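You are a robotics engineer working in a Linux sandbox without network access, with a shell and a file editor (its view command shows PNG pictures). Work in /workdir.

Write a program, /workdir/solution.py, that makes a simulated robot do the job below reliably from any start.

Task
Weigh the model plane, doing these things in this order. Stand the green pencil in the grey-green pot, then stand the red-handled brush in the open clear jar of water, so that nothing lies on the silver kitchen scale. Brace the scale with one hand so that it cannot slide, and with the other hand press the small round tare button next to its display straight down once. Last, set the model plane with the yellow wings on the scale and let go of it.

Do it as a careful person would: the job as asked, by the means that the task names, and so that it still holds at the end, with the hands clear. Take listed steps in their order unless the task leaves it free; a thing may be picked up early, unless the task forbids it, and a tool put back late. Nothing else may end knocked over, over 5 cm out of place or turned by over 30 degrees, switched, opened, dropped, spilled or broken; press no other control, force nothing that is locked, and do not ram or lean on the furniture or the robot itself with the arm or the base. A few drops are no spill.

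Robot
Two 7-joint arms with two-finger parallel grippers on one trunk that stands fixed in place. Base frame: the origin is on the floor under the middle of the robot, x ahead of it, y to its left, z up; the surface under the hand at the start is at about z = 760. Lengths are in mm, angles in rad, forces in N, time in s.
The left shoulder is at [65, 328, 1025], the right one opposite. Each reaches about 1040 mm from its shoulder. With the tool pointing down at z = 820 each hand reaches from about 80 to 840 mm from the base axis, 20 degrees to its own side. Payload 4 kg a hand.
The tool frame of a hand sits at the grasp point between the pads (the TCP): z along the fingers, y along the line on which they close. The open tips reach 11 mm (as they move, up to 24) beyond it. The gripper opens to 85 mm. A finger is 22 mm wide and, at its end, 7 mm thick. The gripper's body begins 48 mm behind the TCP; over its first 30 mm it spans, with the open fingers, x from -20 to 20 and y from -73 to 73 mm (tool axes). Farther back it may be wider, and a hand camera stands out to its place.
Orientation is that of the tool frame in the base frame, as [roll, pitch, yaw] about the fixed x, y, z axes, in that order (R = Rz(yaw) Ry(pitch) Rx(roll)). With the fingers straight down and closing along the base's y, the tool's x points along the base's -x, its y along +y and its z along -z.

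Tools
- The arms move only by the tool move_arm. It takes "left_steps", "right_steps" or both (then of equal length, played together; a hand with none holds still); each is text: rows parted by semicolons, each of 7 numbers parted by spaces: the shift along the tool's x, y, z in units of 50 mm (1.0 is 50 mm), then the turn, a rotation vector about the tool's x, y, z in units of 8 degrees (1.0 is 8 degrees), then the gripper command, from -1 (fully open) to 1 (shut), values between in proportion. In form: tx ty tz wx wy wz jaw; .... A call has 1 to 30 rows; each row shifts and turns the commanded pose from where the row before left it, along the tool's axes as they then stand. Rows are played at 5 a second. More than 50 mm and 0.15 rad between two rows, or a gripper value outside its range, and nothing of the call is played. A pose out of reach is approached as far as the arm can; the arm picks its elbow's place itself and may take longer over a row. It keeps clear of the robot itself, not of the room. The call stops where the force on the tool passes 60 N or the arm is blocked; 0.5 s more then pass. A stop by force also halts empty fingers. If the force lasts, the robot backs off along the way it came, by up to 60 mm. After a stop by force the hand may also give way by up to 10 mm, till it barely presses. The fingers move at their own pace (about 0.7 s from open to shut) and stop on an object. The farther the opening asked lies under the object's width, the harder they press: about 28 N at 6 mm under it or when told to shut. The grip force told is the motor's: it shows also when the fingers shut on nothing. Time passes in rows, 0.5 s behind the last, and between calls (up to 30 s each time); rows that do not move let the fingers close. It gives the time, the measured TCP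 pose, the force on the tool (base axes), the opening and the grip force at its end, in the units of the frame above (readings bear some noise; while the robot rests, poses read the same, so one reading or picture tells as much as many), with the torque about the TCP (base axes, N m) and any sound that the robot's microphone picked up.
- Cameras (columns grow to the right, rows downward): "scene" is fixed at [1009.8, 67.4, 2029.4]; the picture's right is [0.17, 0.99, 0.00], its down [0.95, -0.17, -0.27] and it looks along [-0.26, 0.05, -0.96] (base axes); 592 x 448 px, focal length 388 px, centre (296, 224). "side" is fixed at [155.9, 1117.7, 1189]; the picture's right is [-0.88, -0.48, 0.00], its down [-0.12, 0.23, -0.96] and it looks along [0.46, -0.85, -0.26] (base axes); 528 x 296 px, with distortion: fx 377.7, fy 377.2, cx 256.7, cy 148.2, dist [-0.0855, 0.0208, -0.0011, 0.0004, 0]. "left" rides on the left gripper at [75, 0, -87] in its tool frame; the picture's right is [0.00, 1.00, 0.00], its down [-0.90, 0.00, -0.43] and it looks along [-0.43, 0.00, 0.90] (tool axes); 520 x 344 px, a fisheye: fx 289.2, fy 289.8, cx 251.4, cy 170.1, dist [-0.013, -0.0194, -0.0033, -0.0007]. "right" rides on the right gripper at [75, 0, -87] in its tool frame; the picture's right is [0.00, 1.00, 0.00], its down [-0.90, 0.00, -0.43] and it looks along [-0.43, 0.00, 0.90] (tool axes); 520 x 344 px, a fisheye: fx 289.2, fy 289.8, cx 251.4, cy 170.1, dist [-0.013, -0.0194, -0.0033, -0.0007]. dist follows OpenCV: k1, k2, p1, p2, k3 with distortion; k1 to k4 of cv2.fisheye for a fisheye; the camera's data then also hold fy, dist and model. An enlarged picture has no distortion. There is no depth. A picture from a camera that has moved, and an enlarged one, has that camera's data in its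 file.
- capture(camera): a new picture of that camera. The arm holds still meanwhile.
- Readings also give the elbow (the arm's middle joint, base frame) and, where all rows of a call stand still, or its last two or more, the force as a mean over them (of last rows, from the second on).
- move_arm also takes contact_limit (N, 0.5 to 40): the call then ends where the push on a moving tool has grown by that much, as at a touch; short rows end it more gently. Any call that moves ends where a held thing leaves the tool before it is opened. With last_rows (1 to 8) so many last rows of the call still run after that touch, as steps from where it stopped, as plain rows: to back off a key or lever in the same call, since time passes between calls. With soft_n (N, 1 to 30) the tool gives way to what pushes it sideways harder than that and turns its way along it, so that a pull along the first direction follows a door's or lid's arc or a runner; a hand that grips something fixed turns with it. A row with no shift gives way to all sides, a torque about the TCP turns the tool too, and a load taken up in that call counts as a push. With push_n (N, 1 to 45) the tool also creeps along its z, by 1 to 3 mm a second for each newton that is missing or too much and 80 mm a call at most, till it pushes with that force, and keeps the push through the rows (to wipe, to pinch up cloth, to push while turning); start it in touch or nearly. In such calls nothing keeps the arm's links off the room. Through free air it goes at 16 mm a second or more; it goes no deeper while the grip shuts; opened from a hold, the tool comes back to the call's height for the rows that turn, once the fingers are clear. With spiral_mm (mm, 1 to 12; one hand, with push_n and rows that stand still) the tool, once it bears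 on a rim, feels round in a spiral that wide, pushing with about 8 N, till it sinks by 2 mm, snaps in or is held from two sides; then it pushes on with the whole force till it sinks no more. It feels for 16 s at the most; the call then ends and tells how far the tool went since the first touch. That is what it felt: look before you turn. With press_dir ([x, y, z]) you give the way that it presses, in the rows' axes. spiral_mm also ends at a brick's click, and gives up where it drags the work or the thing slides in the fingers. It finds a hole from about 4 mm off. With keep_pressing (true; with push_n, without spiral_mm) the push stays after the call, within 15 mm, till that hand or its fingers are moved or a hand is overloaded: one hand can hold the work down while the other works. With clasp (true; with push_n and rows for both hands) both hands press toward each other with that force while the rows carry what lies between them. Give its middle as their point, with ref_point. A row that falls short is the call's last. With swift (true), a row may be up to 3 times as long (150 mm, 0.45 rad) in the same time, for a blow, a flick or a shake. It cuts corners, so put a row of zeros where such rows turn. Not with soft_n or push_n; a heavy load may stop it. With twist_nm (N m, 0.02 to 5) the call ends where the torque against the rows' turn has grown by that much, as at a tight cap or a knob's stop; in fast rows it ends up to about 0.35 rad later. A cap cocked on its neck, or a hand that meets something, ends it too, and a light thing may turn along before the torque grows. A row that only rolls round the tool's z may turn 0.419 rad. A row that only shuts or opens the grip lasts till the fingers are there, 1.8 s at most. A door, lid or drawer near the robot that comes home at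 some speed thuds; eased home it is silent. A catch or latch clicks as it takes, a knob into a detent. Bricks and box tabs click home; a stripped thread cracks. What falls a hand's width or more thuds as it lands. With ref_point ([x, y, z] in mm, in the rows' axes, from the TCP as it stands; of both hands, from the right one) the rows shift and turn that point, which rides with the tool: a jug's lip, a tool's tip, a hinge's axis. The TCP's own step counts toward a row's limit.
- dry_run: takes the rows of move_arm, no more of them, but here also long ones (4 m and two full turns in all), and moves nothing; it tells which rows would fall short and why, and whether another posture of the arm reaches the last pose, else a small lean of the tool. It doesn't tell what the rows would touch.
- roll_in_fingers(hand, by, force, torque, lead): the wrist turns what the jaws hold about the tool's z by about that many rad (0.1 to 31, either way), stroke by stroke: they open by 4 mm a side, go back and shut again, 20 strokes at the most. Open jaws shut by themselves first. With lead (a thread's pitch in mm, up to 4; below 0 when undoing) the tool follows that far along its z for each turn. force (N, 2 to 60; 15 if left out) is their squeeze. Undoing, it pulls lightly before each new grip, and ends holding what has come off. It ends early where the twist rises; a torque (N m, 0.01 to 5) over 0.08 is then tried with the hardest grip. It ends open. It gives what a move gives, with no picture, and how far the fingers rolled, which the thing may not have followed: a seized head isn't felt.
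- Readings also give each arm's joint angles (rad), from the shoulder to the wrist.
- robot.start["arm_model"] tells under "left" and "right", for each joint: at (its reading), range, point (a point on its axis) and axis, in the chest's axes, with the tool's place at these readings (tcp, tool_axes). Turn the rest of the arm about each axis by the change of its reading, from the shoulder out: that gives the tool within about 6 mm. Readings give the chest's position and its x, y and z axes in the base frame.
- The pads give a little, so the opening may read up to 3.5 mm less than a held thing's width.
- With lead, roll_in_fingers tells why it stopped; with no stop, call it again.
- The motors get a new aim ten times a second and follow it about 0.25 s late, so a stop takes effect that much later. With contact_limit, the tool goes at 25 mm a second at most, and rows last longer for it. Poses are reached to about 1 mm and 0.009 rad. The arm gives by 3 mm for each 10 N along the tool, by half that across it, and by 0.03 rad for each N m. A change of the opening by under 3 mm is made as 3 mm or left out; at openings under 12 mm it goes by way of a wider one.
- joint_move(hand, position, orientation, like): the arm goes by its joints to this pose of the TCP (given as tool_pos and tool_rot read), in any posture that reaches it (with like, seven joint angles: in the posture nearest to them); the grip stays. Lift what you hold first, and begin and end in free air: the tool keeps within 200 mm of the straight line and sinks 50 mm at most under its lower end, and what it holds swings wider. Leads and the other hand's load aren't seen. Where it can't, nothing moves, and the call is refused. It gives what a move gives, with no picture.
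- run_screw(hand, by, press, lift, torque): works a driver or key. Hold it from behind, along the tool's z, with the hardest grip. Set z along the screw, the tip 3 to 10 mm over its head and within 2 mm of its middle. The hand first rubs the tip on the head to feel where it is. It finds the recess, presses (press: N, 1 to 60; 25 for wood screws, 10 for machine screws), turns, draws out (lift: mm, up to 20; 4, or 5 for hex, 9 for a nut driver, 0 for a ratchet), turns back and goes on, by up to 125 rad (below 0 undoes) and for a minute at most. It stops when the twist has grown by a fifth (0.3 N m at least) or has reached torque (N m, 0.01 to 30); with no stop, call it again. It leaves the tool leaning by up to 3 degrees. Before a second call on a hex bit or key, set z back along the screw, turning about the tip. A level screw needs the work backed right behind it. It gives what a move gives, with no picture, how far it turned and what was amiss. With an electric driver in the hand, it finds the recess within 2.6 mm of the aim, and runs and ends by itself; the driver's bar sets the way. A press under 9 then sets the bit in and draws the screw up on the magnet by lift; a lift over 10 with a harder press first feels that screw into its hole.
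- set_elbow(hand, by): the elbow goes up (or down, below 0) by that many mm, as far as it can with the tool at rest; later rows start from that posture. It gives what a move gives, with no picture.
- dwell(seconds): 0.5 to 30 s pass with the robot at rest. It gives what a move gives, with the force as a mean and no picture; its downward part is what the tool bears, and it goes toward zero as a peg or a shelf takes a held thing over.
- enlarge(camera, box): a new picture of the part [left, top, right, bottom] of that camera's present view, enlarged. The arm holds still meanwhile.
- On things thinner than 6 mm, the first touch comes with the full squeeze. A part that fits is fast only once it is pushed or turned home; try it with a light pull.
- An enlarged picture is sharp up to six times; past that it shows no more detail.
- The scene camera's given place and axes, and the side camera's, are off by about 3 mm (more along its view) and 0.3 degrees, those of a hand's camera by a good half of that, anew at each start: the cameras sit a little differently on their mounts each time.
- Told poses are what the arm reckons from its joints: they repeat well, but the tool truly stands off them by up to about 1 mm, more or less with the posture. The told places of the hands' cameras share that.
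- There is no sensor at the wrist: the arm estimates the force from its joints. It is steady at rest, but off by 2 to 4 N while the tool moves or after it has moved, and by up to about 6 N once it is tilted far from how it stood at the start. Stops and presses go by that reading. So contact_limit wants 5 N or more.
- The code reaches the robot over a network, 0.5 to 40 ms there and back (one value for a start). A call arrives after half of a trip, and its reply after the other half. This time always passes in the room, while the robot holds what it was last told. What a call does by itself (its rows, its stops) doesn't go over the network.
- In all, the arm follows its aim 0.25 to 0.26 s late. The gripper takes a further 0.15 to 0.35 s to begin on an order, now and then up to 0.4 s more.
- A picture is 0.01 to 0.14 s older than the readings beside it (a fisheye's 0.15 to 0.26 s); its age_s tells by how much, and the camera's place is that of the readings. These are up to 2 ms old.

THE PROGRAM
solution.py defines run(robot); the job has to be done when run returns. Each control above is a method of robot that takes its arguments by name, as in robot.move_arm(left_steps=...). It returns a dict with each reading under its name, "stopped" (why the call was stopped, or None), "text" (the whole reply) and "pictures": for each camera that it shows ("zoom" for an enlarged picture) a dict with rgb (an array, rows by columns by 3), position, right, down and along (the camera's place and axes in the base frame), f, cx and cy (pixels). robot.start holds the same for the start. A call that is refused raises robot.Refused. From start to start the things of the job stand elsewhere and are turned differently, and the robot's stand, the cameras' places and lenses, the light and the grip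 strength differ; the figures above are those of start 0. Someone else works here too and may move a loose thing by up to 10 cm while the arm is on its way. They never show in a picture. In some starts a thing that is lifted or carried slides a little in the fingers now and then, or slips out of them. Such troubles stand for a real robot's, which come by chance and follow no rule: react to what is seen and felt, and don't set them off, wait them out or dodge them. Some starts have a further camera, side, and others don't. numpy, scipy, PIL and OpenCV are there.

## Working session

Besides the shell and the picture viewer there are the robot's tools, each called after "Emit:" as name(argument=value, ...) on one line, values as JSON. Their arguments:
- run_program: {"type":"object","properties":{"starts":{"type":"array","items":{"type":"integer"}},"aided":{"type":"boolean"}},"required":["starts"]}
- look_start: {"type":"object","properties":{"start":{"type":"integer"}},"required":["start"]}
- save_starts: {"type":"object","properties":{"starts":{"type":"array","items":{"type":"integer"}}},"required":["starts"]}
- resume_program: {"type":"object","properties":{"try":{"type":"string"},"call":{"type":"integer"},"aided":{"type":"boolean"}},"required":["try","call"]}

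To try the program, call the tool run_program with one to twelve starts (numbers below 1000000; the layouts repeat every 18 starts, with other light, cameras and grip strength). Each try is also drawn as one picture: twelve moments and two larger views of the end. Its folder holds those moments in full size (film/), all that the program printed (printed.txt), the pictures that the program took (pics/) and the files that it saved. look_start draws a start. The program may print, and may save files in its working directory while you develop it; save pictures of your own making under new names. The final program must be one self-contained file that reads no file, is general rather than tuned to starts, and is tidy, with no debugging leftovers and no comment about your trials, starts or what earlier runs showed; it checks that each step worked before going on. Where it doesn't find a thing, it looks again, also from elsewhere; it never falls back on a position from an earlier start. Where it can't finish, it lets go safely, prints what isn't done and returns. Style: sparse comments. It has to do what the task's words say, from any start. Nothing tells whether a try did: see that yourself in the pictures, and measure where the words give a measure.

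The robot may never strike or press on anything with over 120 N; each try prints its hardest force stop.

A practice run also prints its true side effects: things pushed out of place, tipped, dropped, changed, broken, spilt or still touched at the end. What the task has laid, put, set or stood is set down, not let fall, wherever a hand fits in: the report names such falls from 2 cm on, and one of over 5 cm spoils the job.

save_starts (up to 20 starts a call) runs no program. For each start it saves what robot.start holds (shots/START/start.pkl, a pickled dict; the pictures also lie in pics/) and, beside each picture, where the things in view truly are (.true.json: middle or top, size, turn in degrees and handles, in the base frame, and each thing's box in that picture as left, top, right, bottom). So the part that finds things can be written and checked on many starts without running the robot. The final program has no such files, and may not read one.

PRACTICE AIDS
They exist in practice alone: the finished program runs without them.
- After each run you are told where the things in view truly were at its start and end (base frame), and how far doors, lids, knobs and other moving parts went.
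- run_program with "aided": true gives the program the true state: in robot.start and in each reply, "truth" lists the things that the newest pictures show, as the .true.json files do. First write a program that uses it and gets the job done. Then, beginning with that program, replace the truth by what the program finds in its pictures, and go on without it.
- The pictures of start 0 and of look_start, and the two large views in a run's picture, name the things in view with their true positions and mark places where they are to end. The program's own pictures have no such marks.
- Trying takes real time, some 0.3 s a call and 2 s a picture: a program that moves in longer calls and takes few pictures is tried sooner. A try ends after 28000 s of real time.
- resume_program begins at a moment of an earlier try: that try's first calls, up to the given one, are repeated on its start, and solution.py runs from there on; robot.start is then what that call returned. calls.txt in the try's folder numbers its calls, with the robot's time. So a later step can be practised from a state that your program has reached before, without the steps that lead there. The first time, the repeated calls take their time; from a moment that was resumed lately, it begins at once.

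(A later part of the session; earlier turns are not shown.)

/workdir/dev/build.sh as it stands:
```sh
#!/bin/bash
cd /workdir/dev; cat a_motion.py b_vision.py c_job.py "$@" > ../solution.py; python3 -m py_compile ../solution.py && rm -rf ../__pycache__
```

```bash
cd /workdir && cat dev/b_vision.py
```

```text
# ---------------------------------------------------------------- what the things look like

# Places in a thing's frame that show a kind of evidence; edges carry their direction as a phase.
Mark = namedtuple("Mark", "weight kind z points phases")


def patch(weight, kind, xs, ys, z=0.0):
    points = np.array([complex(x, y) for x, y in product(xs, ys)])
    return Mark(weight, kind, z, points, np.ones(len(points)))


def loop(weight, kind, radius, z=0.0, centre=0j, count=24):
    normals = np.exp(1j * circle(count))
    return Mark(weight, kind, z, centre + radius * normals,
                normals ** 2 if kind == "edge" else np.ones(count))


def border(weight, *lines, z=0.0, gap=12.0):
    points, phases = [], []
    for a, b in lines:
        count = int(abs(b - a) / gap) + 2
        points += list(np.linspace(a, b, count))
        phases += [-((b - a) / abs(b - a)) ** 2] * count
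    return Mark(weight, "edge", z, np.array(points, complex), np.array(phases, complex))


def sides(x, y, corner, centre=0j):
    """The four sides of a rectangle of half sizes x and y, short of its corners."""
    return [(centre + sign * a, centre + sign * b) for sign in (1, -1) for a, b in (
        (complex(x, corner - y), complex(x, y - corner)), (complex(corner - x, y), complex(x - corner, y)))]


def flanks(*corners):
    """A line through the corners, and its mirror image in the x axis."""
    return [pair for line in (corners, np.conj(corners)) for pair in zip(line, line[1:])]


def mirrored(values):
    return np.r_[values, np.negative(values)]


class Stick:
    """A pencil or brush. Its frame lies in the middle of the paint, x toward its working end."""
    sure = 0.45

    def __init__(self, name, colour, paint, width, tip, butt, grip, *details):
        self.name, self.colour, self.paint, self.width = name, colour, paint, width
        self.tip, self.butt, self.grip = tip, butt, grip
        self.reach, self.height = max(tip, butt), width / 2
        end, near = paint / 2, np.array([1.0, 3.0, 6.0, 10.0])
        along = np.linspace(5 - end, end - 5, 16)
        self.marks = [patch(3, colour, along, mirrored([width / 5])),
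                      patch(-4, colour, along, mirrored([width / 2 + 3, width / 2 + 7])),
                      patch(1, colour, end - near, [0]), patch(-1, colour, end + near, [0]),
                      patch(0.7, colour, near - end, [0]), patch(-0.7, colour, -near - end, [0]),
                      *details]

    def shaft(self, count=8):
        return np.outer(np.linspace(-self.butt, self.tip, count), EAST)


class Vessel:
    """A pot or jar. Its frame lies in the middle of the rim."""
    sure = 0.4

    def __init__(self, name, radius, mouth, height, *marks):
        self.name, self.reach, self.mouth, self.height, self.marks = name, radius, mouth, height, marks


class Scale:
    """Its frame lies in the middle of the top, y away from the display."""
    name, reach, height, sure = "scale", 120.0, 18.0, 0.4
    HALF = np.array([75.0, 95.0])
    BUTTON = np.array([48.5, -73.5, 3.0])
    # The strip that holds the display does not weigh, so a hand resting there leaves the tare true.
    BRACE = np.array([-54.0, -71.0, 0.0])
    PAN = np.array([0.0, 15.0, 0.0])
    marks = [border(3, *sides(74.5, 94.5, 22), z=-1.0, gap=16), border(1, *sides(30, 12, 4, -73j)),
             border(1.5, *flanks(67 + 90.5j, 70.5 + 87j), *flanks(-67 + 90.5j, -70.5 + 87j), z=-1.0),
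             loop(1.5, "edge", 9.0, z=2.0, centre=48.5 - 73.5j, count=12),
             patch(1, "grey", np.linspace(-60, 60, 4), np.linspace(-80, 80, 4), z=-1.0)]


class Plane:
    """It lies on its back. Its frame is in the middle of the wing, x toward the tail."""
    name, reach, height, sure = "plane", 180.0, 12.0, 0.45
    nose_width = 36.0
    NOSE = np.array([-37.0, 0.0, 6.0])
    OUTLINE = np.array([*product((-15, 15), mirrored((60, 90, 125, 158)), [2]), *product((50, 90), [0], [2]),
                        *product((135, 160), mirrored((15, 52)), [2])], float)
    BALANCE = np.array([25.0, 0.0, -12.0])
    SPAN = mirrored(np.linspace(55, 155, 6))
    marks = [patch(3, "yellow", (-20, 0, 20), SPAN), patch(-3, "yellow", (-35, 35), SPAN),
             patch(-1, "yellow", (-15, 0, 15), (-176, 176)), patch(1, "yellow", (40, 50, 60, 80), (-5, 5)),
             border(2, *sides(27, 160, 6)[::2], gap=20),
             border(1.5, *flanks(-20 + 160.5j, 22 + 168j)),
             border(1.5, *flanks(-52 + 17.5j, -30 + 17.5j), z=15.0, gap=6),
             border(1.5, *flanks(35 + 17j, 60 + 16j, 120 + 8j), z=15.0)]


PENCIL = Stick("pencil", "green", 136.0, 7.5, 84.0, 90.0, -60.0, patch(0.4, "red", (-88, -85, -82), [0]),
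               border(1.5, *flanks(-40 + 3.7j, 64 + 3.7j)),
               border(1, *flanks(-88 + 3.7j, -76 + 3.7j), *flanks(73 + 3j, 79 + 1.5j), (-91 - 1j, -91 + 1j), gap=4))
BRUSH = Stick("brush", "red", 131.0, 9.5, 124.5, 65.5, -26.0,
              border(1.5, *flanks(-60 + 2.5j, 5 + 5.2j, 40 + 5.4j, 64 + 4j), gap=16),
              border(1.5, *flanks(72 + 4j, 110 + 6.5j, 120 + 6.5j), gap=8))
POT = Vessel("pot", 38.0, 33.0, 110.0,
             loop(2, "edge", 38.0, z=-1.0), loop(2, "edge", 34.0, z=-1.0), loop(1, "grey", 26.0, z=-1.0),
             loop(1, "edge", 38.0, z=-55.0), loop(1, "edge", 37.0, z=-106.0))
JAR = Vessel("jar", 34.0, 27.0, 88.0,
             loop(2, "edge", 28.2, z=-6.0), loop(2, "edge", 31.8, z=-7.0), loop(1, "edge", 34.0, z=-85.0),
             loop(1.5, "edge", 31.5, z=-41.0), loop(1, "grey", 25.0, z=-41.0), loop(-2, "white", 16.0, z=-41.0))
SCALE, PLANE = Scale(), Plane()


# ---------------------------------------------------------------- finding them in pictures

def project(picture, points):
    """Pixel (column, row) of each point, pixel centres at whole numbers."""
    offset = np.asarray(points, float) - picture["position"]
    x, y, z = (offset @ picture[axis] for axis in ("right", "down", "along"))
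    if picture.get("model") == "fisheye":
        radius = np.hypot(x, y) + 1e-9
        angle = np.minimum(np.arctan2(radius, z), 1.35)
        scale = angle * np.polyval([*picture["dist"][::-1], 1], angle ** 2) / radius
    else:
        scale = 1 / np.maximum(z, 1.0)
    return np.stack([picture["cx"] + picture["f"] * x * scale,
                     picture["cy"] + picture.get("fy", picture["f"]) * y * scale], -1) - 0.5


def sample(picture, points):
    """Log colours at a grid of points, and which of them lie inside the picture."""
    pixels = project(picture, points).clip(-9, 9999).astype(np.float32)
    rgb = cv2.remap(np.float32(picture["rgb"]), pixels, None, cv2.INTER_LINEAR, None, cv2.BORDER_REPLICATE)
    seen = ((pixels > 1) & (pixels < np.array(picture["rgb"].shape[1::-1]) - 2)).all(-1)
    return np.log(rgb + 12), seen


def ramp(values, low, high):
    return ((values - low) / (high - low)).clip(0, 1)


def blur(image, sigma):
    return cv2.GaussianBlur(image, (0, 0), sigma)


def tint(kind, colours):
    r, g, b = np.moveaxis(colours, -1, 0)
    if kind == "green":
        return np.minimum(g - r + np.minimum(g - b, 0.4) / 2, 3 * (g - b) + 0.1)
    if kind == "red":
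        return (r - g - np.abs(g - b)) / 2
    return np.minimum(r, g) - b - 2 * np.abs(r - g)


def stands_out(tints, around):
    return ramp(tints - np.maximum(around, 0), 0.05, 0.22)


def evidence(kind, colours, pitch):
    """How much each place shows a colour (0 to 1), or an edge (its doubled direction as the phase)."""
    if kind == "edge":
        gy, gx = np.gradient(blur(colours, 1.0), axis=(0, 1))
        tensor = blur(np.dstack([(gx * gx - gy * gy).sum(2), (2 * gx * gy).sum(2),
                                 (gx * gx + gy * gy).sum(2)]), 1.5)
        return (tensor[..., 0] + 1j * tensor[..., 1]) / (cv2.dilate(tensor[..., 2], np.ones((5, 5))) + 0.001)
    if kind == "grey":
        return ramp(np.abs(colours[..., 0] - colours[..., 2]), 0.7, 0.3)
    if kind == "white":
        return ramp(colours.mean(2) - np.median(colours.mean(2)), 0.5, 0.9)
    tints = tint(kind, colours)
    if kind == "yellow":
        return ramp(tints, 0.15, 0.6)
    return stands_out(tints, cv2.morphologyEx(tints, cv2.MORPH_OPEN, np.ones([int(16 / pitch) | 1] * 2)))


def fits(picture, thing, frame, spread, twist, step):
    """Scores the thing at a grid of places and turns in the frame's plane; gives the best few."""
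    cells = np.ceil(np.broadcast_to(spread, 2) / step).astype(int)
    pad = int(max(np.abs(mark.points).max() for mark in thing.marks) / step) + 2
    x, y = np.meshgrid(*(np.arange(-2 * n, 2 * n + 1) * step / 2 for n in cells + pad))
    layers = {z: sample(picture, frame.world(np.dstack([x, y, np.full_like(x, z)])))
              for z in {mark.z for mark in thing.marks}}
    maps = {(kind, z): (evidence(kind, layers[z][0], step / 2) * layers[z][1])[::2, ::2].copy()
            for kind, z in {(mark.kind, mark.z) for mark in thing.marks}}
    seen = np.float32(layers[thing.marks[0].z][1][::2, ::2])
    whole = sum(max(mark.weight, 0) for mark in thing.marks)
    count = 0 if isinstance(thing, Vessel) else int(twist * thing.reach / step / 1.5) + 1
    yaws = np.linspace(-twist, twist, 2 * count + 1) * bool(count)
    width, height = 2 * cells + 1
    best, best_yaw = np.full((height, width), -9, np.float32), np.zeros((height, width))
    for yaw in yaws:
        score, shown = np.zeros((2, height, width), np.float32)
        for mark in thing.marks:
            share = mark.weight / len(mark.points)
            factors = share * (np.conj(mark.phases * np.exp(2j * yaw)) if mark.kind == "edge" else mark.phases)
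            places = np.round(mark.points * np.exp(1j * yaw) / step) + complex(pad, pad)
            for place, factor in zip(places.tolist(), factors.tolist()):
                window = np.s_[int(place.imag):int(place.imag) + height, int(place.real):int(place.real) + width]
                score += (maps[mark.kind, mark.z][window] * factor).real
                if share > 0:
                    shown += seen[window] * share
        score /= np.maximum(shown, 0.65 * whole)
        best_yaw[score > best] = yaw
        best = np.maximum(best, score)
    found = []
    for _ in range(4):
        _, score, _, (column, row) = cv2.minMaxLoc(best)
        found.append((score, Pose(frame.world([*(np.array([column, row]) - cells) * step, 0]),
                                  frame.R @ turn(UP, best_yaw[row, column]))))
        cv2.circle(best, (column, row), int(thing.reach / 2 / step), -9, -1)
    return found


def lean_in(picture, stick, vessel, rim):
    """Points along the part of a stick that stands out of the vessel, or None if none does."""
    crossings, axes = np.swapaxes([
        (rim + heading(azimuth) * (vessel.mouth - inset), leaning(azimuth + skew, np.pi - lean)[:, 2])
        for azimuth, inset, skew, lean in product(circle(60), (2, 6), (-0.4, 0, 0.4), (0.3, 0.45, 0.6))], 0, 1)
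    inside = (vessel.height - 5) / axes[:, 2:]
    along = np.linspace(0, 1, 12) * (stick.tip + stick.paint / 2 - inside) - 8
    line = crossings[:, None] + along[..., None] * axes[:, None]
    aside = np.cross(axes, rim - picture["position"])[:, None]
    aside *= (stick.width / 2 + 5) / np.linalg.norm(aside, axis=2, keepdims=True)
    middle, left, right = (tint(stick.colour, sample(picture, line + k * aside)[0]) for k in (0, 1, -1))
    scores = stands_out(middle, np.maximum(left, right)).mean(1)
    best = scores.argmax()
    if scores[best] < 0.35:
        return None
    return crossings[best] + np.linspace(0, stick.tip + stick.butt - inside[best], 5) * axes[best]


class Eyes:
    """Looks for things with the scene camera or a hand's camera."""

    def __init__(self, robot, arms):
        self.robot, self.arms = robot, arms
        self.first = robot.start["pictures"]
        self.first_pose = {hand: arms.pose(hand) for hand in HANDS}

    def camera(self, name):
        data = dict(self.first[name])
        if name in HANDS:
            then, now = self.first_pose[name], self.arms.pose(name)
            data["position"] = now.world(then.local(data["position"]))
            for axis in ("right", "down", "along"):
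                data[axis] = now.R @ then.R.T @ data[axis]
        return data

    def box(self, name, frame, radius):
        """The part of the view that holds a disc in the frame's plane; None if that is most of it."""
        data = self.camera(name)
        size = np.array(data["rgb"].shape[1::-1])
        pixels = project(data, frame.world(ring(0, radius, 16))).clip(0, size)
        shape = np.full(2, 300) if name in HANDS else size
        share = max((np.ptp(pixels, axis=0) / shape).max(), 1 / 6)
        if share > 0.9:
            return None
        half = shape * share / 2
        middle = ((pixels.min(0) + pixels.max(0)) / 2).clip(half, size - half)
        return [int(round(x)) for x in (*(middle - half), *(middle + half))]

    def picture(self, name, frame, radius):
        box = self.box(name, frame, radius)
        if box is None:
            return self.robot.capture(camera=name)["pictures"][name]
        return self.robot.enlarge(camera=name, box=box)["pictures"]["zoom"]

    def confirm(self, thing, name, pose, spread=18, twist=0.08, least=None):
        """The exact pose of a thing that should be at about this one, or None."""
        picture = self.picture(name, pose, thing.reach + spread + 25)
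        score, pose = fits(picture, thing, pose, spread, twist, 1.0)[0]
        return pose if score > (least or 0.75 * thing.sure) else None

    def seek(self, thing, name, frame, spread, twist=np.pi, taken=()):
        """Searches an area of the frame's plane and takes a closer look at the likely places."""
        wide = self.picture(name, frame, np.max(spread) + thing.reach)
        rough = [fit for fit in fits(wide, thing, frame, spread, twist, 3.0)
                 if all(apart(fit[1].p, place) > 55 for place in taken)]
        close = [(thing.sure, None)]
        for score, pose in rough:
            if score > max(0.2, 0.6 * rough[0][0]) and max(close, key=itemgetter(0))[0] < thing.sure + 0.25:
                view = name, pose, thing.reach + 40
                picture = self.picture(*view) if self.box(*view) else wide
                close += [fits(picture, thing, Pose(pose.p, pose.R @ turn(UP, flip)), 10, 0.07, 1.0)[0]
                          for flip in (0, np.pi) if flip <= twist]
        return max(close, key=itemgetter(0))[1]

    def has_sight(self, eye, points, blocking, across):
        target = points.mean(0)
        posts = [post for post in self.arms.obstacles() if apart(post, target) > 60]
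        return ((across is None or abs(unit(target - eye) @ across) > 0.5)
                and gap_to_posts(spheres(np.linspace(eye, points, 24), 3), posts) > 0
                and gap_to_sight(blocking, eye, points) > 0)

    def viewpoints(self, hand, points, blocking, beside, across=None):
        """Plans from which the hand's camera sees the points, facing the plane `across` if given."""
        plans = []
        for azimuth, slope, distance in product(circle(24), (0.55, 0.8, 1.1), (340, 450, 580)):
            sight = leaning(azimuth, np.pi / 2 - slope)[:, 2]
            eye = points.mean(0) - distance * sight
            if sight[0] < -0.5 or not self.has_sight(eye, points, blocking, across):
                continue
            facing = 0.0 if across is None else abs(sight @ across)
            for roll, squint in product(circle(8), (0.2, 0.4)):
                R = leaning(azimuth, np.pi / 2 - slope, roll) @ turn(NORTH, squint)
                plan = self.arms.plan(hand, [Pose.placing(HAND_SPHERES[0, :3], eye, R)], WIDE_OPEN)
                gap = plan and gap_between(plan.body, beside)
                if plan and gap > 45 and gap_to_sight(plan.body[1:], eye, points) > 0:
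                    plans.append(plan._replace(
                        cost=plan.cost + distance / np.sin(slope) / 600 + 1.5 * (squint - facing)
                        + 3 * np.exp(-gap / 80)))
        return cheapest(plans)

    def watch(self, hand, points, across=None):
        """Brings the hand's camera to bear on the points, unless it sees them as it stands."""
        camera, other = self.camera(hand), self.arms.body(OTHER[hand])
        blocking = other[other[:, 3] > 20]
        share = project(camera, points) / camera["rgb"].shape[1::-1]
        self.arms.grip(hand, WIDE_OPEN)
        if not (((share > 0.02) & (share < (0.98, 0.75))).all()
                and self.has_sight(camera["position"], points, blocking, across)):
            self.arms.take_up(self.viewpoints(hand, points, blocking, other, across), "look")
```

```bash
cd /workdir && cat dev/c_job.py; cat dev/d_log.py
```

```text
# ---------------------------------------------------------------- the job

ATTEMPTS = 6
STICK_OPENING = 30.0
PLANE_OPENING = 62.0
LEAN = 0.3
FLOOR = TABLE + 5.0
WORK_MIDDLE, WORK_SPREAD = np.array([560.0, -40.0, TABLE]), np.array([400.0, 600.0])


class Job:
    def __init__(self, robot):
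        self.arms = Arms(robot)
        self.eyes = Eyes(robot, self.arms)
        self.where = {}
        self.standing = {}
        self.way_back = None
        self.tared = False

    # ------------------------------------------------------------ keeping track of things

    def over_scale(self, point, margin=0.0):
        return SCALE in self.where and (np.abs(self.where[SCALE].local(point)[:2]) < SCALE.HALF + margin).all()

    def surface(self, point, margin=0.0):
        return TABLE + SCALE.height * self.over_scale(point, margin)

    def remember(self, thing, pose):
        if isinstance(thing, Vessel):
            self.arms.posts[thing] = [(*pose.p[:2], thing.reach, pose.p[2])]
        elif thing is not SCALE:
            pose = Pose(at_height(pose.p, self.surface(pose.world(EAST * 10)) + thing.height), pose.R)
        self.where[thing] = pose
        return pose

    def search(self, thing, camera, middle, spread):
        taken = [pose.p for other, pose in self.where.items() if {thing, other} == {POT, JAR}]
        level = TABLE + thing.height + SCALE.height / 2 * isinstance(thing, Stick)
        return self.eyes.seek(thing, camera, Pose.flat(at_height(middle, level), 0), spread,
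                              taken=taken if thing is JAR else ())

    def sightings(self, thing):
        """Ever wider looks: where it was, the whole table, then part by part, then with the hands."""
        if thing in self.where:
            yield self.search(thing, "scene", self.where[thing].p, 30)
        yield self.search(thing, "scene", WORK_MIDDLE, WORK_SPREAD)
        last = self.where[thing].p if thing in self.where else WORK_MIDDLE
        parts = sorted((WORK_MIDDLE + (x, y, 0) for x, y in product((-200, 200), (-400, 0, 400))),
                       key=lambda part: apart(part, last))
        for part in parts:
            yield self.search(thing, "scene", part, 210)
        for part in parts:
            hand = "left" if part[1] > 0 else "right"
            with suppress(Trouble):
                self.eyes.watch(hand, ring(part + UP * 120, 150))
                yield self.search(thing, hand, part, 210)

    def survey(self, *things):
        for thing in things:
            for hand in HANDS:
                with suppress(Trouble):
                    self.arms.park(hand)
            pose = next(filter(None, self.sightings(thing)), None)
            if pose is None:
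                raise Trouble(f"the {thing.name} is nowhere to be seen")
            self.remember(thing, pose)
            if thing in self.standing:
                self.sticks_out(self.standing[thing], thing, "scene")

    def confirm(self, thing, *cameras):
        """Measures a thing again where it was last seen."""
        for camera in cameras:
            pose = self.eyes.confirm(thing, camera, self.where[thing])
            if pose:
                return self.remember(thing, pose)
        raise Trouble(f"the {thing.name} is no longer where it was")

    def track(self, thing, *cameras):
        """Measures a thing again, and follows it if it has been moved."""
        with suppress(Trouble):
            return self.confirm(thing, *cameras)
        for camera in cameras:
            pose = self.search(thing, camera, self.where[thing].p, 130)
            if pose:
                return self.remember(thing, pose)
        raise Trouble(f"the {thing.name} has been moved out of sight")

    def sticks_out(self, stick, vessel, camera):
        rim = self.where[vessel]
        shaft = lean_in(self.eyes.picture(camera, rim.shifted(UP * 30), 100), stick, vessel, rim.p)
        if shaft is not None:
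            self.arms.posts[stick] = [(x, y, 10.0, z) for x, y, z in shaft]
        return shaft is not None

    def close_in(self, plan, thing, pose_for, height):
        """Brings the hand down to a height over its goal, measuring the thing on the way."""
        arms = self.arms
        for _ in range(4):
            pose = pose_for(self.confirm(thing, plan.hand))
            if pose.shifted(UP * height).near(arms.aim[plan.hand], 6, 0.06):
                return pose
            arms.move(plan.hand, pose.shifted(UP * height), step=25, rest=1)
        raise Trouble(f"the {thing.name} does not keep still")

    # ------------------------------------------------------------ pencil and brush

    @staticmethod
    def grasp_pose(stick, tilt, roll, lying):
        """The fingers lean toward the working end and pinch the stick with their lowest corners."""
        R = leaning(lying.yaw, tilt, roll)
        return Pose.placing(lowest_corner(R), lying.world([stick.grip, 0, -stick.height]), R)

    @staticmethod
    def in_fingers(pose, lying):
        """The stick's frame in the tool frame; the jaws keep it in the tool's x-z plane."""
        axis = unit(lying.R[:, 0] @ pose.R * [1, 0, 1])
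        normal = -NORTH * np.sign(axis[0])
        return Pose(pose.local(lying.p) * [1, 0, 1], np.column_stack([axis, np.cross(normal, axis), normal]))

    def insertion(self, vessel, held, stick, azimuth):
        """Tool poses with the held stick over the vessel, in its mouth and on its floor."""
        axis, normal = leaning(azimuth, LEAN)[:, 2], np.cross(UP, heading(azimuth))
        R = np.column_stack([axis, np.cross(normal, axis), normal]) @ held.R.T
        rim = self.where[vessel].p
        tips = (rim + UP * 35, rim - UP * 20, at_height(rim, FLOOR + 3))
        over, mouth, floor = (Pose.placing(held.world(EAST * stick.tip), tip + heading(azimuth) * ahead, R)
                              for tip, ahead in zip(tips, (0, 3, 15)))
        short = max(rim[2] + 3 - floor.world(lowest_corner(R))[2], 0)
        if short > 14:
            raise Trouble(f"the {stick.name} is held too near its end")
        return [over, mouth, floor.shifted(UP * short)]

    def insertions(self, hand, vessel, held, stick, beside=None):
        return cheapest(self.arms.plan(hand, self.insertion(vessel, held, stick, azimuth),
                                       STICK_OPENING, beside, vessel) for azimuth in circle(24))

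    def mouth_and_shaft(self, vessel, stick, frame):
        return np.vstack([ring(self.where[vessel].p, vessel.mouth, 4), frame.world(stick.shaft(5)[2:])])

    def choose_grasp(self, stick, vessel):
        """The way to take the stick, the way to put it in, and where the other hand watches from."""
        arms, lying, options = self.arms, self.where[stick], []
        for hand, tilt, roll in product(HANDS, (0.35, 0.15, 0.55), (0.0, np.pi)):
            pose_for = partial(self.grasp_pose, stick, tilt, roll)
            pose = pose_for(lying)
            pick = arms.plan(hand, [pose.shifted(UP * 120), pose], STICK_OPENING)
            if pick:
                held = self.in_fingers(pose, lying)
                options += [(pick.cost + put.cost + 2 * abs(tilt - 0.35) + 0.8 * (pick.bend != put.bend),
                             pick, put, held, pose_for)
                            for put in self.insertions(hand, vessel, held, stick)]
        watched = []
        for cost, pick, put, held, pose_for in sorted(options, key=itemgetter(0)):
            hand, over = put.hand, put.poses[0]
            way = np.vstack([pick.body, put.body, arms.sweep(hand, arms.joints(hand), pick.postures[0], (), 6),
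                             arms.sweep(hand, pick.postures[0], put.postures[0], held.world(stick.shaft()), 8)])
            views = self.eyes.viewpoints(
                OTHER[hand], self.mouth_and_shaft(vessel, stick, over.carrying(held)),
                arms.chain[hand].body(put.postures[0], 0), way, over.R[:, 1])
            view = next(filter(arms.route_to, views[:6]), None)
            if view:
                watched.append((cost + 0.6 * view.cost, pick, pose_for, put, view))
            if len(watched) == 8:
                break
        if not watched:
            raise Trouble(f"no arm can take the {stick.name} to the {vessel.name}")
        return min(watched, key=itemgetter(0))[1:]

    def pick_stick(self, plan, stick, pose_for):
        arms, hand = self.arms, plan.hand
        pose = self.close_in(plan, stick, pose_for, 45)
        lying = self.where[stick]
        step_up = max(self.surface(pose.world(FINGERTIP), 25) - lying.p[2] + stick.height, 0)
        arms.move(hand, pose.shifted(UP * (15 + step_up)), pose.shifted(UP * (3 + step_up)), step=12, rest=2)
        touch = arms.touch_down(hand, 7 + step_up)
        if touch:
            arms.move(hand, touch.shifted(UP * 1.3), rest=1)
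        self.way_back = grasp = arms.aim[hand]
        arms.grip(hand, 0.0)
        if not arms.holds(hand) or arms.opening(hand) > 1.6 * stick.width:
            raise Trouble(f"the fingers missed the {stick.name}")
        held = self.in_fingers(grasp, lying)
        arms.load[hand] = held.world(stick.shaft())
        arms.move(hand, grasp.shifted(UP * 20), grasp.shifted(UP * 100), step=25)
        return held

    def look_in_hand(self, stick, hand, held):
        """The stick's frame in the tool frame, as the other hand's camera sees it."""
        tool = self.arms.pose(hand)
        seen = (self.eyes.confirm(stick, OTHER[hand], tool.carrying(held), 14, 0.1, stick.sure + 0.15)
                or self.eyes.seek(stick, OTHER[hand], tool.carrying(held), 70, 1.2))
        if seen is None or abs(seen.local(tool.world(FINGERTIP / 3))[1]) > 28:
            raise Trouble(f"the {stick.name} cannot be seen in the fingers")
        held = Pose(tool.local(seen.p), tool.R.T @ seen.R)
        self.arms.load[hand] = held.world(stick.shaft())
        return held

    def put_in(self, plan, stick, vessel, held):
        """Lowers the stick into the vessel, looking at both before each stage."""
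        arms, hand, watcher = self.arms, plan.hand, OTHER[plan.hand]
        azimuth = bearing(plan.poses[0].R @ held.R[:, 0])
        plans = [arms.plan(hand, self.insertion(vessel, held, stick, azimuth), STICK_OPENING, skip=vessel) or plan]
        for _ in range(ATTEMPTS):
            plan = arms.take_up(plans, f"stand the {stick.name} in the {vessel.name}")
            azimuth = bearing(plan.poses[0].R @ held.R[:, 0])
            tool = arms.aim[hand]
            self.eyes.watch(watcher, self.mouth_and_shaft(vessel, stick, tool.carrying(held)), tool.R[:, 1])
            for stage in range(3):
                self.track(vessel, watcher, "scene")
                if stage < 2:
                    held = self.look_in_hand(stick, hand, held)
                over, mouth, floor = poses = self.insertion(vessel, held, stick, azimuth)
                if not poses[stage].carrying(held).near(arms.aim[hand].carrying(held), 14, 0.12):
                    break
                if stage == 0:
                    arms.move(hand, over, mouth, step=15, rest=1)
                elif stage == 1:
                    arms.play(hand, [floor], step=5, rest=1, contact_limit=6)
                else:
                    arms.release(hand, STICK_OPENING)
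                    self.standing[vessel] = stick
                    back = arms.aim[hand].shifted(-60 * floor.R[:, 2])
                    arms.move(hand, back, back.shifted(UP * 80), step=20)
                    return
            if stage:
                arms.move(hand, tool, step=15)
            plans = self.insertions(hand, vessel, held, stick, arms.body(watcher))
        raise Trouble(f"the {stick.name} could not be lined up with the {vessel.name}")

    def stand(self, stick, vessel):
        arms = self.arms
        self.survey(POT, JAR, SCALE, stick)
        pick, pose_for, put, view = self.choose_grasp(stick, vessel)
        arms.grip(pick.hand, STICK_OPENING)
        arms.grip(OTHER[pick.hand], WIDE_OPEN)
        arms.take_up([view], f"watch the {vessel.name}")
        arms.take_up([pick], f"take the {stick.name}")
        self.put_in(put, stick, vessel, self.pick_stick(pick, stick, pose_for))

    def stands_in(self, stick, vessel):
        """Whether the stick stands in the vessel; one view alone could show it lying behind."""
        self.survey(vessel)
        signs = (vessel in self.standing) + self.sticks_out(stick, vessel, "scene")
        for hand, views_left in (("right", 2), ("left", 1)):
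            if signs < 2 <= signs + views_left:
                with suppress(Trouble):
                    rim = self.where[vessel].p
                    self.arms.park(OTHER[hand])
                    self.eyes.watch(hand, np.vstack([ring(rim + UP * 50, 50), rim - UP * 60]))
                    self.track(vessel, hand)
                    signs += self.sticks_out(stick, vessel, hand)
        if signs < 2:
            self.standing.pop(vessel, None)
            self.arms.posts.pop(stick, None)
        else:
            self.standing[vessel] = stick
        return vessel in self.standing

    # ------------------------------------------------------------ taring

    @staticmethod
    def brace_pose(R, scale):
        return Pose.placing(lowest_corner(R), scale.world(SCALE.BRACE), R)

    def choose_hands(self):
        """Plans for the hand that presses the button and for the one that braces the scale."""
        arms, scale, pairs = self.arms, self.where[SCALE], []
        for hand in HANDS:
            presses, braces = [], []
            for azimuth in scale.yaw + circle(12):
                pose = Pose.placing(FINGERTIP, scale.world(SCALE.BUTTON), leaning(azimuth, 0))
                presses.append(arms.plan(hand, [pose.shifted(UP * 90), pose], 0))
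                for tilt, roll in product((0.35, 0.6), (0, np.pi)):
                    pose = self.brace_pose(leaning(azimuth, tilt, roll), scale)
                    braces.append(arms.plan(OTHER[hand], [pose.shifted(UP * 90), pose], 0))
            for brace in cheapest(braces):
                resting = arms.chain[brace.hand].body(brace.postures[1], 0)
                for press in cheapest(presses):
                    gap = gap_between(press.body, resting)
                    if gap > 25:
                        pairs.append((press.cost + brace.cost + 4 * np.exp(-gap / 30), press, brace))
        if not pairs:
            raise Trouble("the two hands cannot both reach the scale")
        return min(pairs, key=itemgetter(0))[1:]

    def brace(self, plan):
        arms, hand = self.arms, plan.hand
        arms.take_up([plan], "brace the scale")
        pose = self.close_in(plan, SCALE, partial(self.brace_pose, plan.poses[0].R), 25)
        arms.move(hand, pose.shifted(UP * 15), pose.shifted(UP * 3), step=12, rest=2)
        free = arms.lift_force(hand)
        if arms.touch_down(hand, 10) is None:
            raise Trouble("the bracing hand did not find the scale")
        arms.play(hand, [], rest=8, push_n=10, keep_pressing=True, press_dir=(-UP @ pose.R).tolist())
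        return free

    def tare(self):
        arms = self.arms
        self.survey(POT, JAR, SCALE)
        press, brace = self.choose_hands()
        for hand in HANDS:
            arms.grip(hand, 0.0)
        unbraced, hand = self.brace(brace), press.hand
        arms.take_up([press], "press the button")
        scale = self.confirm(SCALE, hand, brace.hand)
        pose = Pose.placing(FINGERTIP, scale.world(SCALE.BUTTON), press.poses[0].R)
        arms.move(hand, pose.shifted(UP * 30), pose.shifted(UP * 4), step=20, rest=2)
        if arms.lift_force(brace.hand) - unbraced < 4:
            raise Trouble("the scale is not braced")
        free = arms.lift_force(hand)
        for depth in (6.5, 1.5, 1.5, 1.5, 1.5):
            self.tared |= "click" in arms.nudge(hand, -UP * depth, step=3, rest=1)["text"]
            if arms.lift_force(hand) - free > (4 if self.tared else 12):
                break
        arms.move(hand, pose.shifted(UP * 90), step=25)
        arms.wait(3)
        arms.park(hand)
        arms.aim[brace.hand] = arms.pose(brace.hand)
        arms.nudge(brace.hand, UP * 90)

    def is_tared(self):
        return self.tared

    # ------------------------------------------------------------ the plane

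    @staticmethod
    def nose_grasp(tilt, roll, plane):
        return Pose.placing(FINGERTIP, plane.world(PLANE.NOSE), leaning(plane.yaw, tilt, roll))

    def on_pan(self, yaw):
        return Pose.placing(PLANE.BALANCE, self.where[SCALE].world(SCALE.PAN), turn(UP, yaw))

    def headings(self):
        """Ways round for the plane on the scale, each with a cost for the clutter that it overhangs."""
        scale = self.where[SCALE]
        x, y = np.meshgrid(*[np.arange(-240, 241, 1.5)] * 2)
        colours, _ = sample(self.eyes.picture("scene", scale, 240), scale.world(np.dstack([x, y, 0 * x])))
        gy, gx = np.gradient(blur(colours, 1.0), axis=(0, 1))
        outside = (np.abs(x) > SCALE.HALF[0] + 20) | (np.abs(y) > SCALE.HALF[1] + 20)
        clutter = blur(ramp(np.hypot(gx, gy).max(2), 0.08, 0.16) * outside, 12)
        options = []
        for change in np.arange(-7, 8) * 0.2:
            outline = self.on_pan(self.where[PLANE].yaw + change).world(PLANE.OUTLINE)
            columns, rows = np.int32((scale.local(outline)[:, :2].T + 240) / 1.5)
            gap = gap_to_posts(spheres(outline, 14), self.arms.obstacles())
            if gap > 12:
                options.append((25 * clutter[rows, columns].mean() + 0.4 * abs(change) + 3 * np.exp(-gap / 30),
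                                self.where[PLANE].yaw + change))
        return options

    def choose_carry(self):
        plane, options = self.where[PLANE], []
        for (cost, yaw), hand, tilt, roll in product(self.headings(), HANDS, (0.1, 0.25, 0.4, 0.55), (0, np.pi)):
            pose_for = partial(self.nose_grasp, tilt, roll)
            take, put = pose_for(plane), pose_for(self.on_pan(yaw))
            plan = self.arms.plan(hand, [take.shifted(UP * 110), take, put.shifted(UP * 80), put], PLANE_OPENING)
            if plan:
                options.append((plan.cost + cost + 0.5 * tilt + 0.2 * roll, plan, pose_for, yaw))
        if not options:
            raise Trouble("no arm can take the plane to the scale")
        return min(options, key=itemgetter(0))[1:]

    def pick_plane(self, plan, pose_for):
        arms, hand = self.arms, plan.hand
        self.way_back = grasp = self.close_in(plan, PLANE, pose_for, 40)
        arms.move(hand, grasp.shifted(UP * 30))
        arms.move(hand, grasp, step=5, rest=1, contact_limit=6)
        arms.grip(hand, PLANE.nose_width - 5)
        if not arms.holds(hand) or abs(arms.opening(hand) - PLANE.nose_width) > 6:
            raise Trouble("the fingers missed the plane's nose")
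        plane = self.where[PLANE]
        arms.load[hand] = grasp.local(plane.world(PLANE.OUTLINE))
        # The outer wing tip may touch something: draw it away before lifting.
        aside = 10 * plane.R[:, 1] * np.sign(plane.local(WORK_MIDDLE)[1])
        arms.move(hand, grasp.shifted(UP * 4), grasp.shifted(UP * 8 + aside), step=6)
        arms.move(hand, grasp.shifted(UP * 70 + aside), step=20)

    def fly(self, hand, goal):
        """Carries the plane level to a pose, high enough to clear what stands on the way."""
        arms, here = self.arms, self.arms.aim[hand]
        for height in max(here.p[2], goal.p[2]) + np.arange(0, 201, 25):
            way = [Pose(at_height(here.p + (goal.p - here.p) * share, height),
                        here.R @ turn(here.twist_to(goal), share)) for share in np.linspace(0, 1, 20)]
            if gap_to_posts(spheres([pose.world(arms.load[hand]) for pose in way], 14), arms.obstacles()) > 10:
                return arms.move(hand, way[0], way[-1], goal, step=25, rest=1)
        raise Trouble("there is no clear way for the plane")

    def weigh(self):
        arms = self.arms
        self.survey(POT, JAR, SCALE, PLANE)
        plan, pose_for, yaw = self.choose_carry()
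        hand, watcher = plan.hand, OTHER[plan.hand]
        arms.grip(hand, PLANE_OPENING)
        arms.grip(watcher, WIDE_OPEN)
        arms.take_up([plan], "take the plane")
        way = np.vstack([plan.body, spheres(self.where[SCALE].p, 230)])
        with suppress(Trouble):
            arms.take_up(self.eyes.viewpoints(watcher, ring(self.where[SCALE].p, 60, 4),
                                              arms.chain[hand].body(plan.postures[2], 0), way), "watch the scale")
        self.pick_plane(plan, pose_for)
        for _ in range(ATTEMPTS):
            self.track(SCALE, watcher, "scene")
            goal = pose_for(self.on_pan(yaw))
            if gap_to_posts(spheres(goal.world(arms.load[hand]), 14), arms.obstacles()) < 0:
                raise Trouble("the wings no longer fit beside the scale")
            if apart(goal.p, arms.aim[hand].p) < 10:
                break
            self.fly(hand, goal.shifted(UP * 55))
            arms.move(hand, goal.shifted(UP * 25), step=10, rest=2)
        else:
            raise Trouble("the scale does not keep still")
        if arms.touch_down(hand, 33) is None:
            raise Trouble("the plane did not come down on the scale")
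        arms.release(hand, PLANE_OPENING)
        arms.nudge(hand, UP * 100, step=20)

    def is_weighed(self):
        for hand in HANDS:
            self.arms.park(hand)
        scale = self.track(SCALE, "scene")
        plane = self.eyes.seek(PLANE, "scene", self.on_pan(0), 70)
        return plane is not None and apart(plane.world(PLANE.BALANCE), scale.world(SCALE.PAN)) < 30

    # ------------------------------------------------------------ retries

    def let_go(self):
        """Lays back whatever is still held and lifts both hands clear."""
        arms = self.arms
        for hand in HANDS:
            arms.aim[hand] = arms.pose(hand)
            if len(arms.load[hand]) and arms.holds(hand):
                with suppress(Trouble):
                    arms.park(OTHER[hand])
                above = self.way_back.shifted(UP * 30)
                if apart(above.p, arms.aim[hand].p) > 40:
                    arms.take_up([arms.plan(hand, [above], 0)], "lay it back")
                arms.move(hand, above, self.way_back.shifted(UP * 12), step=10, rest=2)
                arms.touch_down(hand, 35)
            if len(arms.load[hand]) or arms.holds(hand):
                arms.release(hand, max(arms.opening(hand), 8) + 22)
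            if arms.aim[hand].p[2] < TABLE + CLUTTER:
                arms.nudge(hand, UP * 70, step=20)

    def persist(self, step, is_done):
        """Tries a step until its result is seen; tells whether it was."""
        for _ in range(ATTEMPTS):
            try:
                self.let_go()
                step()
            except Trouble as trouble:
                print(f"Setback: {trouble}.")
            with suppress(Trouble):
                self.let_go()
                if is_done():
                    return True
        return False


def run(robot):
    job = Job(robot)
    steps = [(f"stand the {stick.name} in the {vessel.name}",
              partial(job.stand, stick, vessel), partial(job.stands_in, stick, vessel))
             for stick, vessel in ((PENCIL, POT), (BRUSH, JAR))]
    steps += [("tare the scale", job.tare, job.is_tared),
              ("set the plane on the scale", job.weigh, job.is_weighed)]
    for index, (_, step, is_done) in enumerate(steps):
        if not job.persist(step, is_done):
            print("Not done: " + "; ".join(name for name, _, _ in steps[index:]) + ".")
            return
    print("Done: the plane lies on the tared scale.")


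# ---- dev: call log
import pickle as _pk, time as _tm, builtins as _bi
_N={'pencil':'pencil','brush':'dope brush','pot':'brush pot','jar':'rinsing jar','scale':'kitchen scale','plane':'model plane'}
def _true(thing):
    t=SPY.truth[_N[thing.name]]; c=np.array(t['centre']); y=np.radians(t['yaw'])
    if thing is PENCIL: return Pose.flat(c+heading(y)*3,y)
    if thing is BRUSH: return Pose.flat(c-heading(y)*29.5,y)
    if thing is PLANE: return Pose.flat(at_height(c-heading(y+np.pi/2)*59,t['foot_top_z'][0]+12),y+np.pi/2)
    return Pose.flat(at_height(c,t['foot_top_z'][1]),y)
class _Spy:
    def __init__(s, robot):
        s._r=robot; s.start=robot.start; s.Refused=robot.Refused; s.f=open('log.txt','w'); s.n=0; s.truth={}; s.recs=[]; s.cam=None
        s._t(robot.start)
    def _t(s,rep):
        for t in rep.get('truth',[]) or []:
            o=s.truth.get(t['name'])
            if o and t['name'] in (*_N.values(),'paste glass','wheel on a stick') and np.linalg.norm(np.subtract(o['centre'],t['centre']))>2.5:
                s.say('      truth',t['name'],t['centre'],t.get('yaw'),t.get('tilt'))
            s.truth[t['name']]=t
    def say(s,*a): _bi.print(*a,file=s.f,flush=True)
    def __getattr__(s,name):
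        def call(**k):
            try: rep=getattr(s._r,name)(**k)
            except s.Refused as e:
                s.say('REFUSED',name,str(k)[:100],e); raise
            s.n+=1
            if name in('enlarge','capture'): s.say(s.n,name,*k.values()); s.cam=k['camera']
            else:
                h=k.get('hand') or ('left' if 'left_steps' in k or name=='dwell' else 'right')
                ex=[l for l in rep['text'].split('\n') if not l.startswith(('left_','right_','chest','clock')) and 'joints allow' not in l]
                s.say(s.n,rep['clock'],name,h,{a:b for a,b in k.items() if a in('contact_limit','push_n')} or '',rep[h+'_tool_pos'],'F',rep[h+'_contact_force'],'op',rep[h+'_opening'],rep[h+'_grip_force'],np.round(rep[h+'_joint angles'],1).tolist() if name=='joint_move' else '',rep['stopped'] or '',ex or '')
            s._t(rep)
            return rep
        return call
def print(*a): _bi.print(*a); SPY.say('PRINT',*a)
_fits=fits
def fits(picture,thing,frame,spread,twist,step):
    out=_fits(picture,thing,frame,spread,twist,step)
    SPY.say('    fit',thing.name,np.max(spread),[round(o[0],2) for o in out[:1+2*(step>1)]],out[0][1].p.round().tolist())
    SPY.recs.append(dict(kind='fit',thing=thing.name,cam=SPY.cam,pic=picture,truth=dict(SPY.truth),n=SPY.n,frame=tuple(frame),spread=spread,twist=twist,step=step,score=out[0][0],pose=tuple(out[0][1])))
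    return out
_lean=lean_in
def lean_in(picture,stick,vessel,rim):
    out=_lean(picture,stick,vessel,rim)
    SPY.say('    lean',stick.name,None if out is None else out[-1].round().tolist())
    SPY.recs.append(dict(kind='lean',thing=stick.name,cam=SPY.cam,pic=picture,truth=dict(SPY.truth),n=SPY.n,rim=rim))
    return out
_rem=Job.remember
def _remember(self,thing,pose):
    P=_rem(self,thing,pose)
    if _N[thing.name] in SPY.truth:
        T=_true(thing); d=T.local(P.p); a=0 if isinstance(thing,Vessel) else np.degrees(T.twist_to(P)[2])
        bad=np.linalg.norm(d)>(17 if SPY.cam=='scene' else 8) or abs(a)>3
        SPY.say('    BAD' if bad else '    err',thing.name,SPY.cam,d.round().tolist(),round(a,1))
    return P
Job.remember=_remember
_lih=Job.look_in_hand
def _look_in_hand(self,stick,hand,held):
    H=_lih(self,stick,hand,held); c=self.arms.pose(hand).world(H.world(EAST*(stick.tip-stick.butt)/2))
    t=SPY.truth.get(_N[stick.name])
    SPY.say('    inhand',stick.name,'change',held.local(H.p)[:2].round().tolist(),round(np.degrees(held.twist_to(H)[2])),'err',t and (c-t['centre']).round().tolist())
    return H
Job.look_in_hand=_look_in_hand
_run=run
def run(robot):
    global SPY
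    SPY=_Spy(robot); t=_tm.time()
    try: _run(SPY)
    finally:
        _pk.dump(SPY.recs,open('recs.pkl','wb')); SPY.say('real',round(_tm.time()-t),'cpu',round(_tm.process_time()))
```

```bash
cd /workdir && dev/build.sh d_log.py && python -c "import ast;ast.parse(open('solution.py').read())" && cat dev/fake.py && cat dev/summ.py && cat dev/replay.py dev/see.py
```

```text
import pickle,sys,os,traceback,time
sys.path.insert(0,'/workdir/dev')
exec(''.join(open('/workdir/dev/'+f).read() for f in ('a_motion.py','b_vision.py','c_job.py','d_log.py')))
from cam import truth
cv2.setNumThreads(1)
class Fake:
    Refused=KeyError
    def __init__(s,n):
        k=n%18; rng=np.random.default_rng(n)
        s.start=pickle.load(open(f'/workdir/shots/{k}/start.pkl','rb')); s.T={a:b for a,b in truth(k).items() if a in _N.values()}
        s.note=''
        if n>=18:
            for _ in range(99):
                name=rng.choice(list(s.T)); c=np.array(s.T[name]['centre'])+heading(rng.uniform(0,7))*rng.uniform(50,100)
                rad={'pencil':0,'dope brush':0,'brush pot':45,'rinsing jar':42,'kitchen scale':110,'model plane':150}
                if c[0]>240+rad[name] and c[1]>-480 and all(apart(c,t['centre'])>rad[name]+rad[m] for m,t in s.T.items() if m!=name and rad[m] and rad[name]): break
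            s.T[name]=dict(s.T[name],centre=list(c)); s.note=f'{name} {c[:2].round()}'
        s.start['truth']=list(s.T.values()); s.r=dict(s.start); s.c={h:Chain(s.start,h) for h in HANDS}; s.k=0; s.t=0
    def P(s,h): return Pose(np.array(s.r[h+'_tool_pos']),Rotation.from_euler('xyz',s.r[h+'_tool_rot']).as_matrix())
    def set(s,h,P,q):
        s.r[h+'_tool_pos']=P.p.round(1).tolist(); s.r[h+'_tool_rot']=P.angles(); s.r[h+'_joint angles']=list(q); s.r['text']='click'; s.r['truth']=list(s.T.values()); return dict(s.r)
    def joint_move(s,hand,position,orientation,like):
        s.t+=np.abs(np.subtract(like,s.r[hand+'_joint angles'])).max()/.35
        return s.set(hand,Pose(np.array(position),Rotation.from_euler('xyz',orientation).as_matrix()),like)
    def dwell(s,seconds): return dict(s.r)
    def move_arm(s,**k):
        h='left' if 'left_steps' in k else 'right'; P=s.P(h); q=np.array(s.r[h+'_joint angles'])
        for i,row in enumerate(k[h+'_steps'].split(';')):
            v=np.array(row.split(),float); P=Pose(P.p+P.R@v[:3]*50,P.R@turn(np.radians(v[3:6]*8),1)); s.t+=.2
            if i%4==3: q=s.c[h].follow(q,P)
        q=s.c[h].follow(q,P)
        if s.c[h].margin(q)<0 or not s.c[h].forward(q)[0].near(P,5,.05): s.note+=f' LIMIT@{SPY.n}'
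        o=(1-v[6])*42.5
        s.r[h+'_opening'],s.r[h+'_grip_force']=(7,20) if o<1 and s.k<2 else (36,12) if 30.5<o<32 else (o,0)
        s.r[h+'_contact_force']=[0,0,10*('push_n' in k)]
        if 'contact_limit' in k: s.k+=1; s.az=bearing(P.R[:,2]); AZ.append(s.az)
        return s.set(h,P,q)
    def capture(s,camera): return dict(pictures=s.start['pictures'])
    def enlarge(s,camera,box): return dict(pictures={'zoom':s.start['pictures'][camera]})
Arms.touch_down=lambda s,h,d: s.aim[h].shifted(-3*UP)
Eyes.confirm=Eyes.seek=lambda s,thing,*a,**k:_true(thing)
Job.look_in_hand=lambda s,st,h,held:held
Job.is_weighed=lambda s:[s.arms.park(h) for h in HANDS] and F.k>2
def lean_in(p,stick,vessel,rim):
    az=AZ[stick is BRUSH] if len(AZ)>(stick is BRUSH) else None
    if az is None: return None
    ax=leaning(az,np.pi-.52)[:,2]
    return rim+heading(az)*(vessel.mouth-3)+np.linspace(0,stick.tip+stick.butt-(vessel.height-5)/ax[2],5)[:,None]*ax
ATTEMPTS=2
def one(k):
    global F,AZ,print
    os.makedirs(f'/tmp/f/{k}',exist_ok=True); os.chdir(f'/tmp/f/{k}'); AZ=[]; out=[]; t=time.time()
    print=lambda *a: (out.append(a[0]),SPY.say('PRINT',*a))
    F=Fake(k)
    try: run(F)
    except Exception as e: out.append(repr(e)+str([f.name+str(f.lineno) for f in traceback.extract_tb(e.__traceback__)][3:]))
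    _bi.print(k,F.note,SPY.n,'sim',round(F.t),'cpu',round(time.time()-t),*[o for o in dict.fromkeys(out) if not o.startswith(('Done','Not done'))],flush=True)
if __name__=='__main__':
    from multiprocessing import Pool
    Pool(2).map(one,list(map(int,sys.argv[1:])),1)
import pickle, json, glob, sys
for s in range(18):
    d=pickle.load(open(f'shots/{s}/start.pkl','rb'))
    T={}
    for f in glob.glob(f'shots/{s}/pics/*.true.json'):
        for t in json.load(open(f))['things']: T[t['name']]=t
    print('==',s, d['left_tool_pos'],d['left_tool_rot'],d['right_tool_pos'],d['right_tool_rot'], list(d['pictures']), d['pictures']['scene']['position'], d['pictures']['scene']['f'],d['pictures']['scene']['rgb'].shape, d['pictures']['left']['f'], d['pictures']['left']['rgb'].shape,d['chest position'])
    for n,t in sorted(T.items()):
        print('   ',n,t['centre'],t.get('size'),t.get('yaw'),t.get('tilt'),t.get('foot_top_z'))
exec(open('/workdir/dev/tv.py').read())
from multiprocessing import Pool
cv2.setNumThreads(1)
np.set_printoptions(precision=1,suppress=True)
pat=sys.argv[1]; step=float(sys.argv[2]); only=sys.argv[3:]
def run1(f):
    out=[]; seen=set()
    for r in recs(f.split('/')[-2]):
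        if r['kind']!='fit' or r['step']!=step or (only and r['thing'] not in only) or N[r['thing']] not in r['truth']: continue
        th=TH[r['thing']]; F=Pose(*r['frame']); key=(r['thing'],r['cam'],*(F.p/4).round(),round(F.yaw,1),*(r['pic']['position']/9).round(),np.max(r['spread']))
        if key in seen: continue
        seen.add(key)
        t=r['truth'][N[r['thing']]]; inhand=abs(F.R[2,2])<.9; c=fits(r['pic'],th,F,r['spread'],r['twist'],step)
        def error(P):
            if inhand: return np.r_[(EAST*(th.tip-th.butt)/2-P.local(t['centre']))[:2],0]
            return err(th,true(th,r['truth']),P)
        e0=error(F); pos=np.hypot(*e0[:2])<np.max(r['spread'])+15 and (step>1 or abs(e0[2])<10)
        cls='pos' if pos else 'flip' if np.hypot(*e0[:2])<25 else 'slid' if isinstance(th,Stick) and abs(e0[1])<15 and abs(e0[0])<100 else 'neg'
        k=0
        if step>1 and pos: k=next((i for i,(s,P) in enumerate(c) if np.hypot(*error(P)[:2])<22),9)
        out.append(((r['thing'],'inhand' if inhand else 'scene' if r['cam']=='scene' else 'hand',cls),c[k%9][0],error(c[k%9][1]),r['run'],r['n'],k))
    return out
G=collections.defaultdict(list)
for o in sum(Pool(2).map(run1,sorted(sum((glob.glob(f'/workdir/runs/{p}/recs.pkl') for p in pat.split(',')),[])),1),[]): G[o[0]].append(o[1:])
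for g,v in sorted(G.items()):
    v.sort(key=lambda o:o[0]); S=np.array([o[0] for o in v]); E=np.array([o[1] for o in v])
    f=lambda o:'%.2f@%s:%d'%(o[0],o[2],o[3])
    if g[2]=='pos':
        w=max(v,key=lambda o:np.hypot(*o[1][:2]))
        print(*g,len(v),'low',*map(f,v[:2]),'med %.2f'%np.median(S),*(('bias',np.median(E,0),'sd',E.std(0),'worst',w[1],f(w)) if step==1 else ('ranks',dict(collections.Counter(o[4] for o in v)),[f(o) for o in v if o[4]>1])))
    else: print('   ',*g,len(v),'high',*map(f,v[::-1][:3]))
exec(open('/workdir/dev/tv.py').read())
ims=[];labs=[];C={}
for a in sys.argv[2:]:
    run,n,*k=a.split(':')
    if run not in C: C={run:recs(run.replace('s','_start'))}
    L=[r for r in C[run] if r['n']==int(n)]; r=L[int(k[0])] if k else max(L,key=lambda r:r.get('score',0))
    im=cv2.resize(r['pic']['rgb'][:,:,::-1],None,fx=2,fy=2); th=TH[r['thing']]; s=0
    if r['kind']=='fit':
        s,P=fits(r['pic'],th,Pose(*r['frame']),r['spread'],r['twist'],r['step'])[0]
        for m in th.marks:
            for p in project(r['pic'],P.world(np.c_[m.points.real,m.points.imag,[m.z]*len(m.points)])).clip(-9,3000):
                cv2.circle(im,(int(p[0]*2+1),int(p[1]*2+1)),2,(255,0,255) if m.kind=='edge' else (255,255,0) if m.weight>0 else (0,0,0),-1)
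    ims.append(im); labs.append(f"{a} {r['thing']} {r['cam']} {s:.2f}")
c=int(sys.argv[1]); mont(ims,c,'/workdir/view/m.png',(1600//c,1200//c),labs)
```

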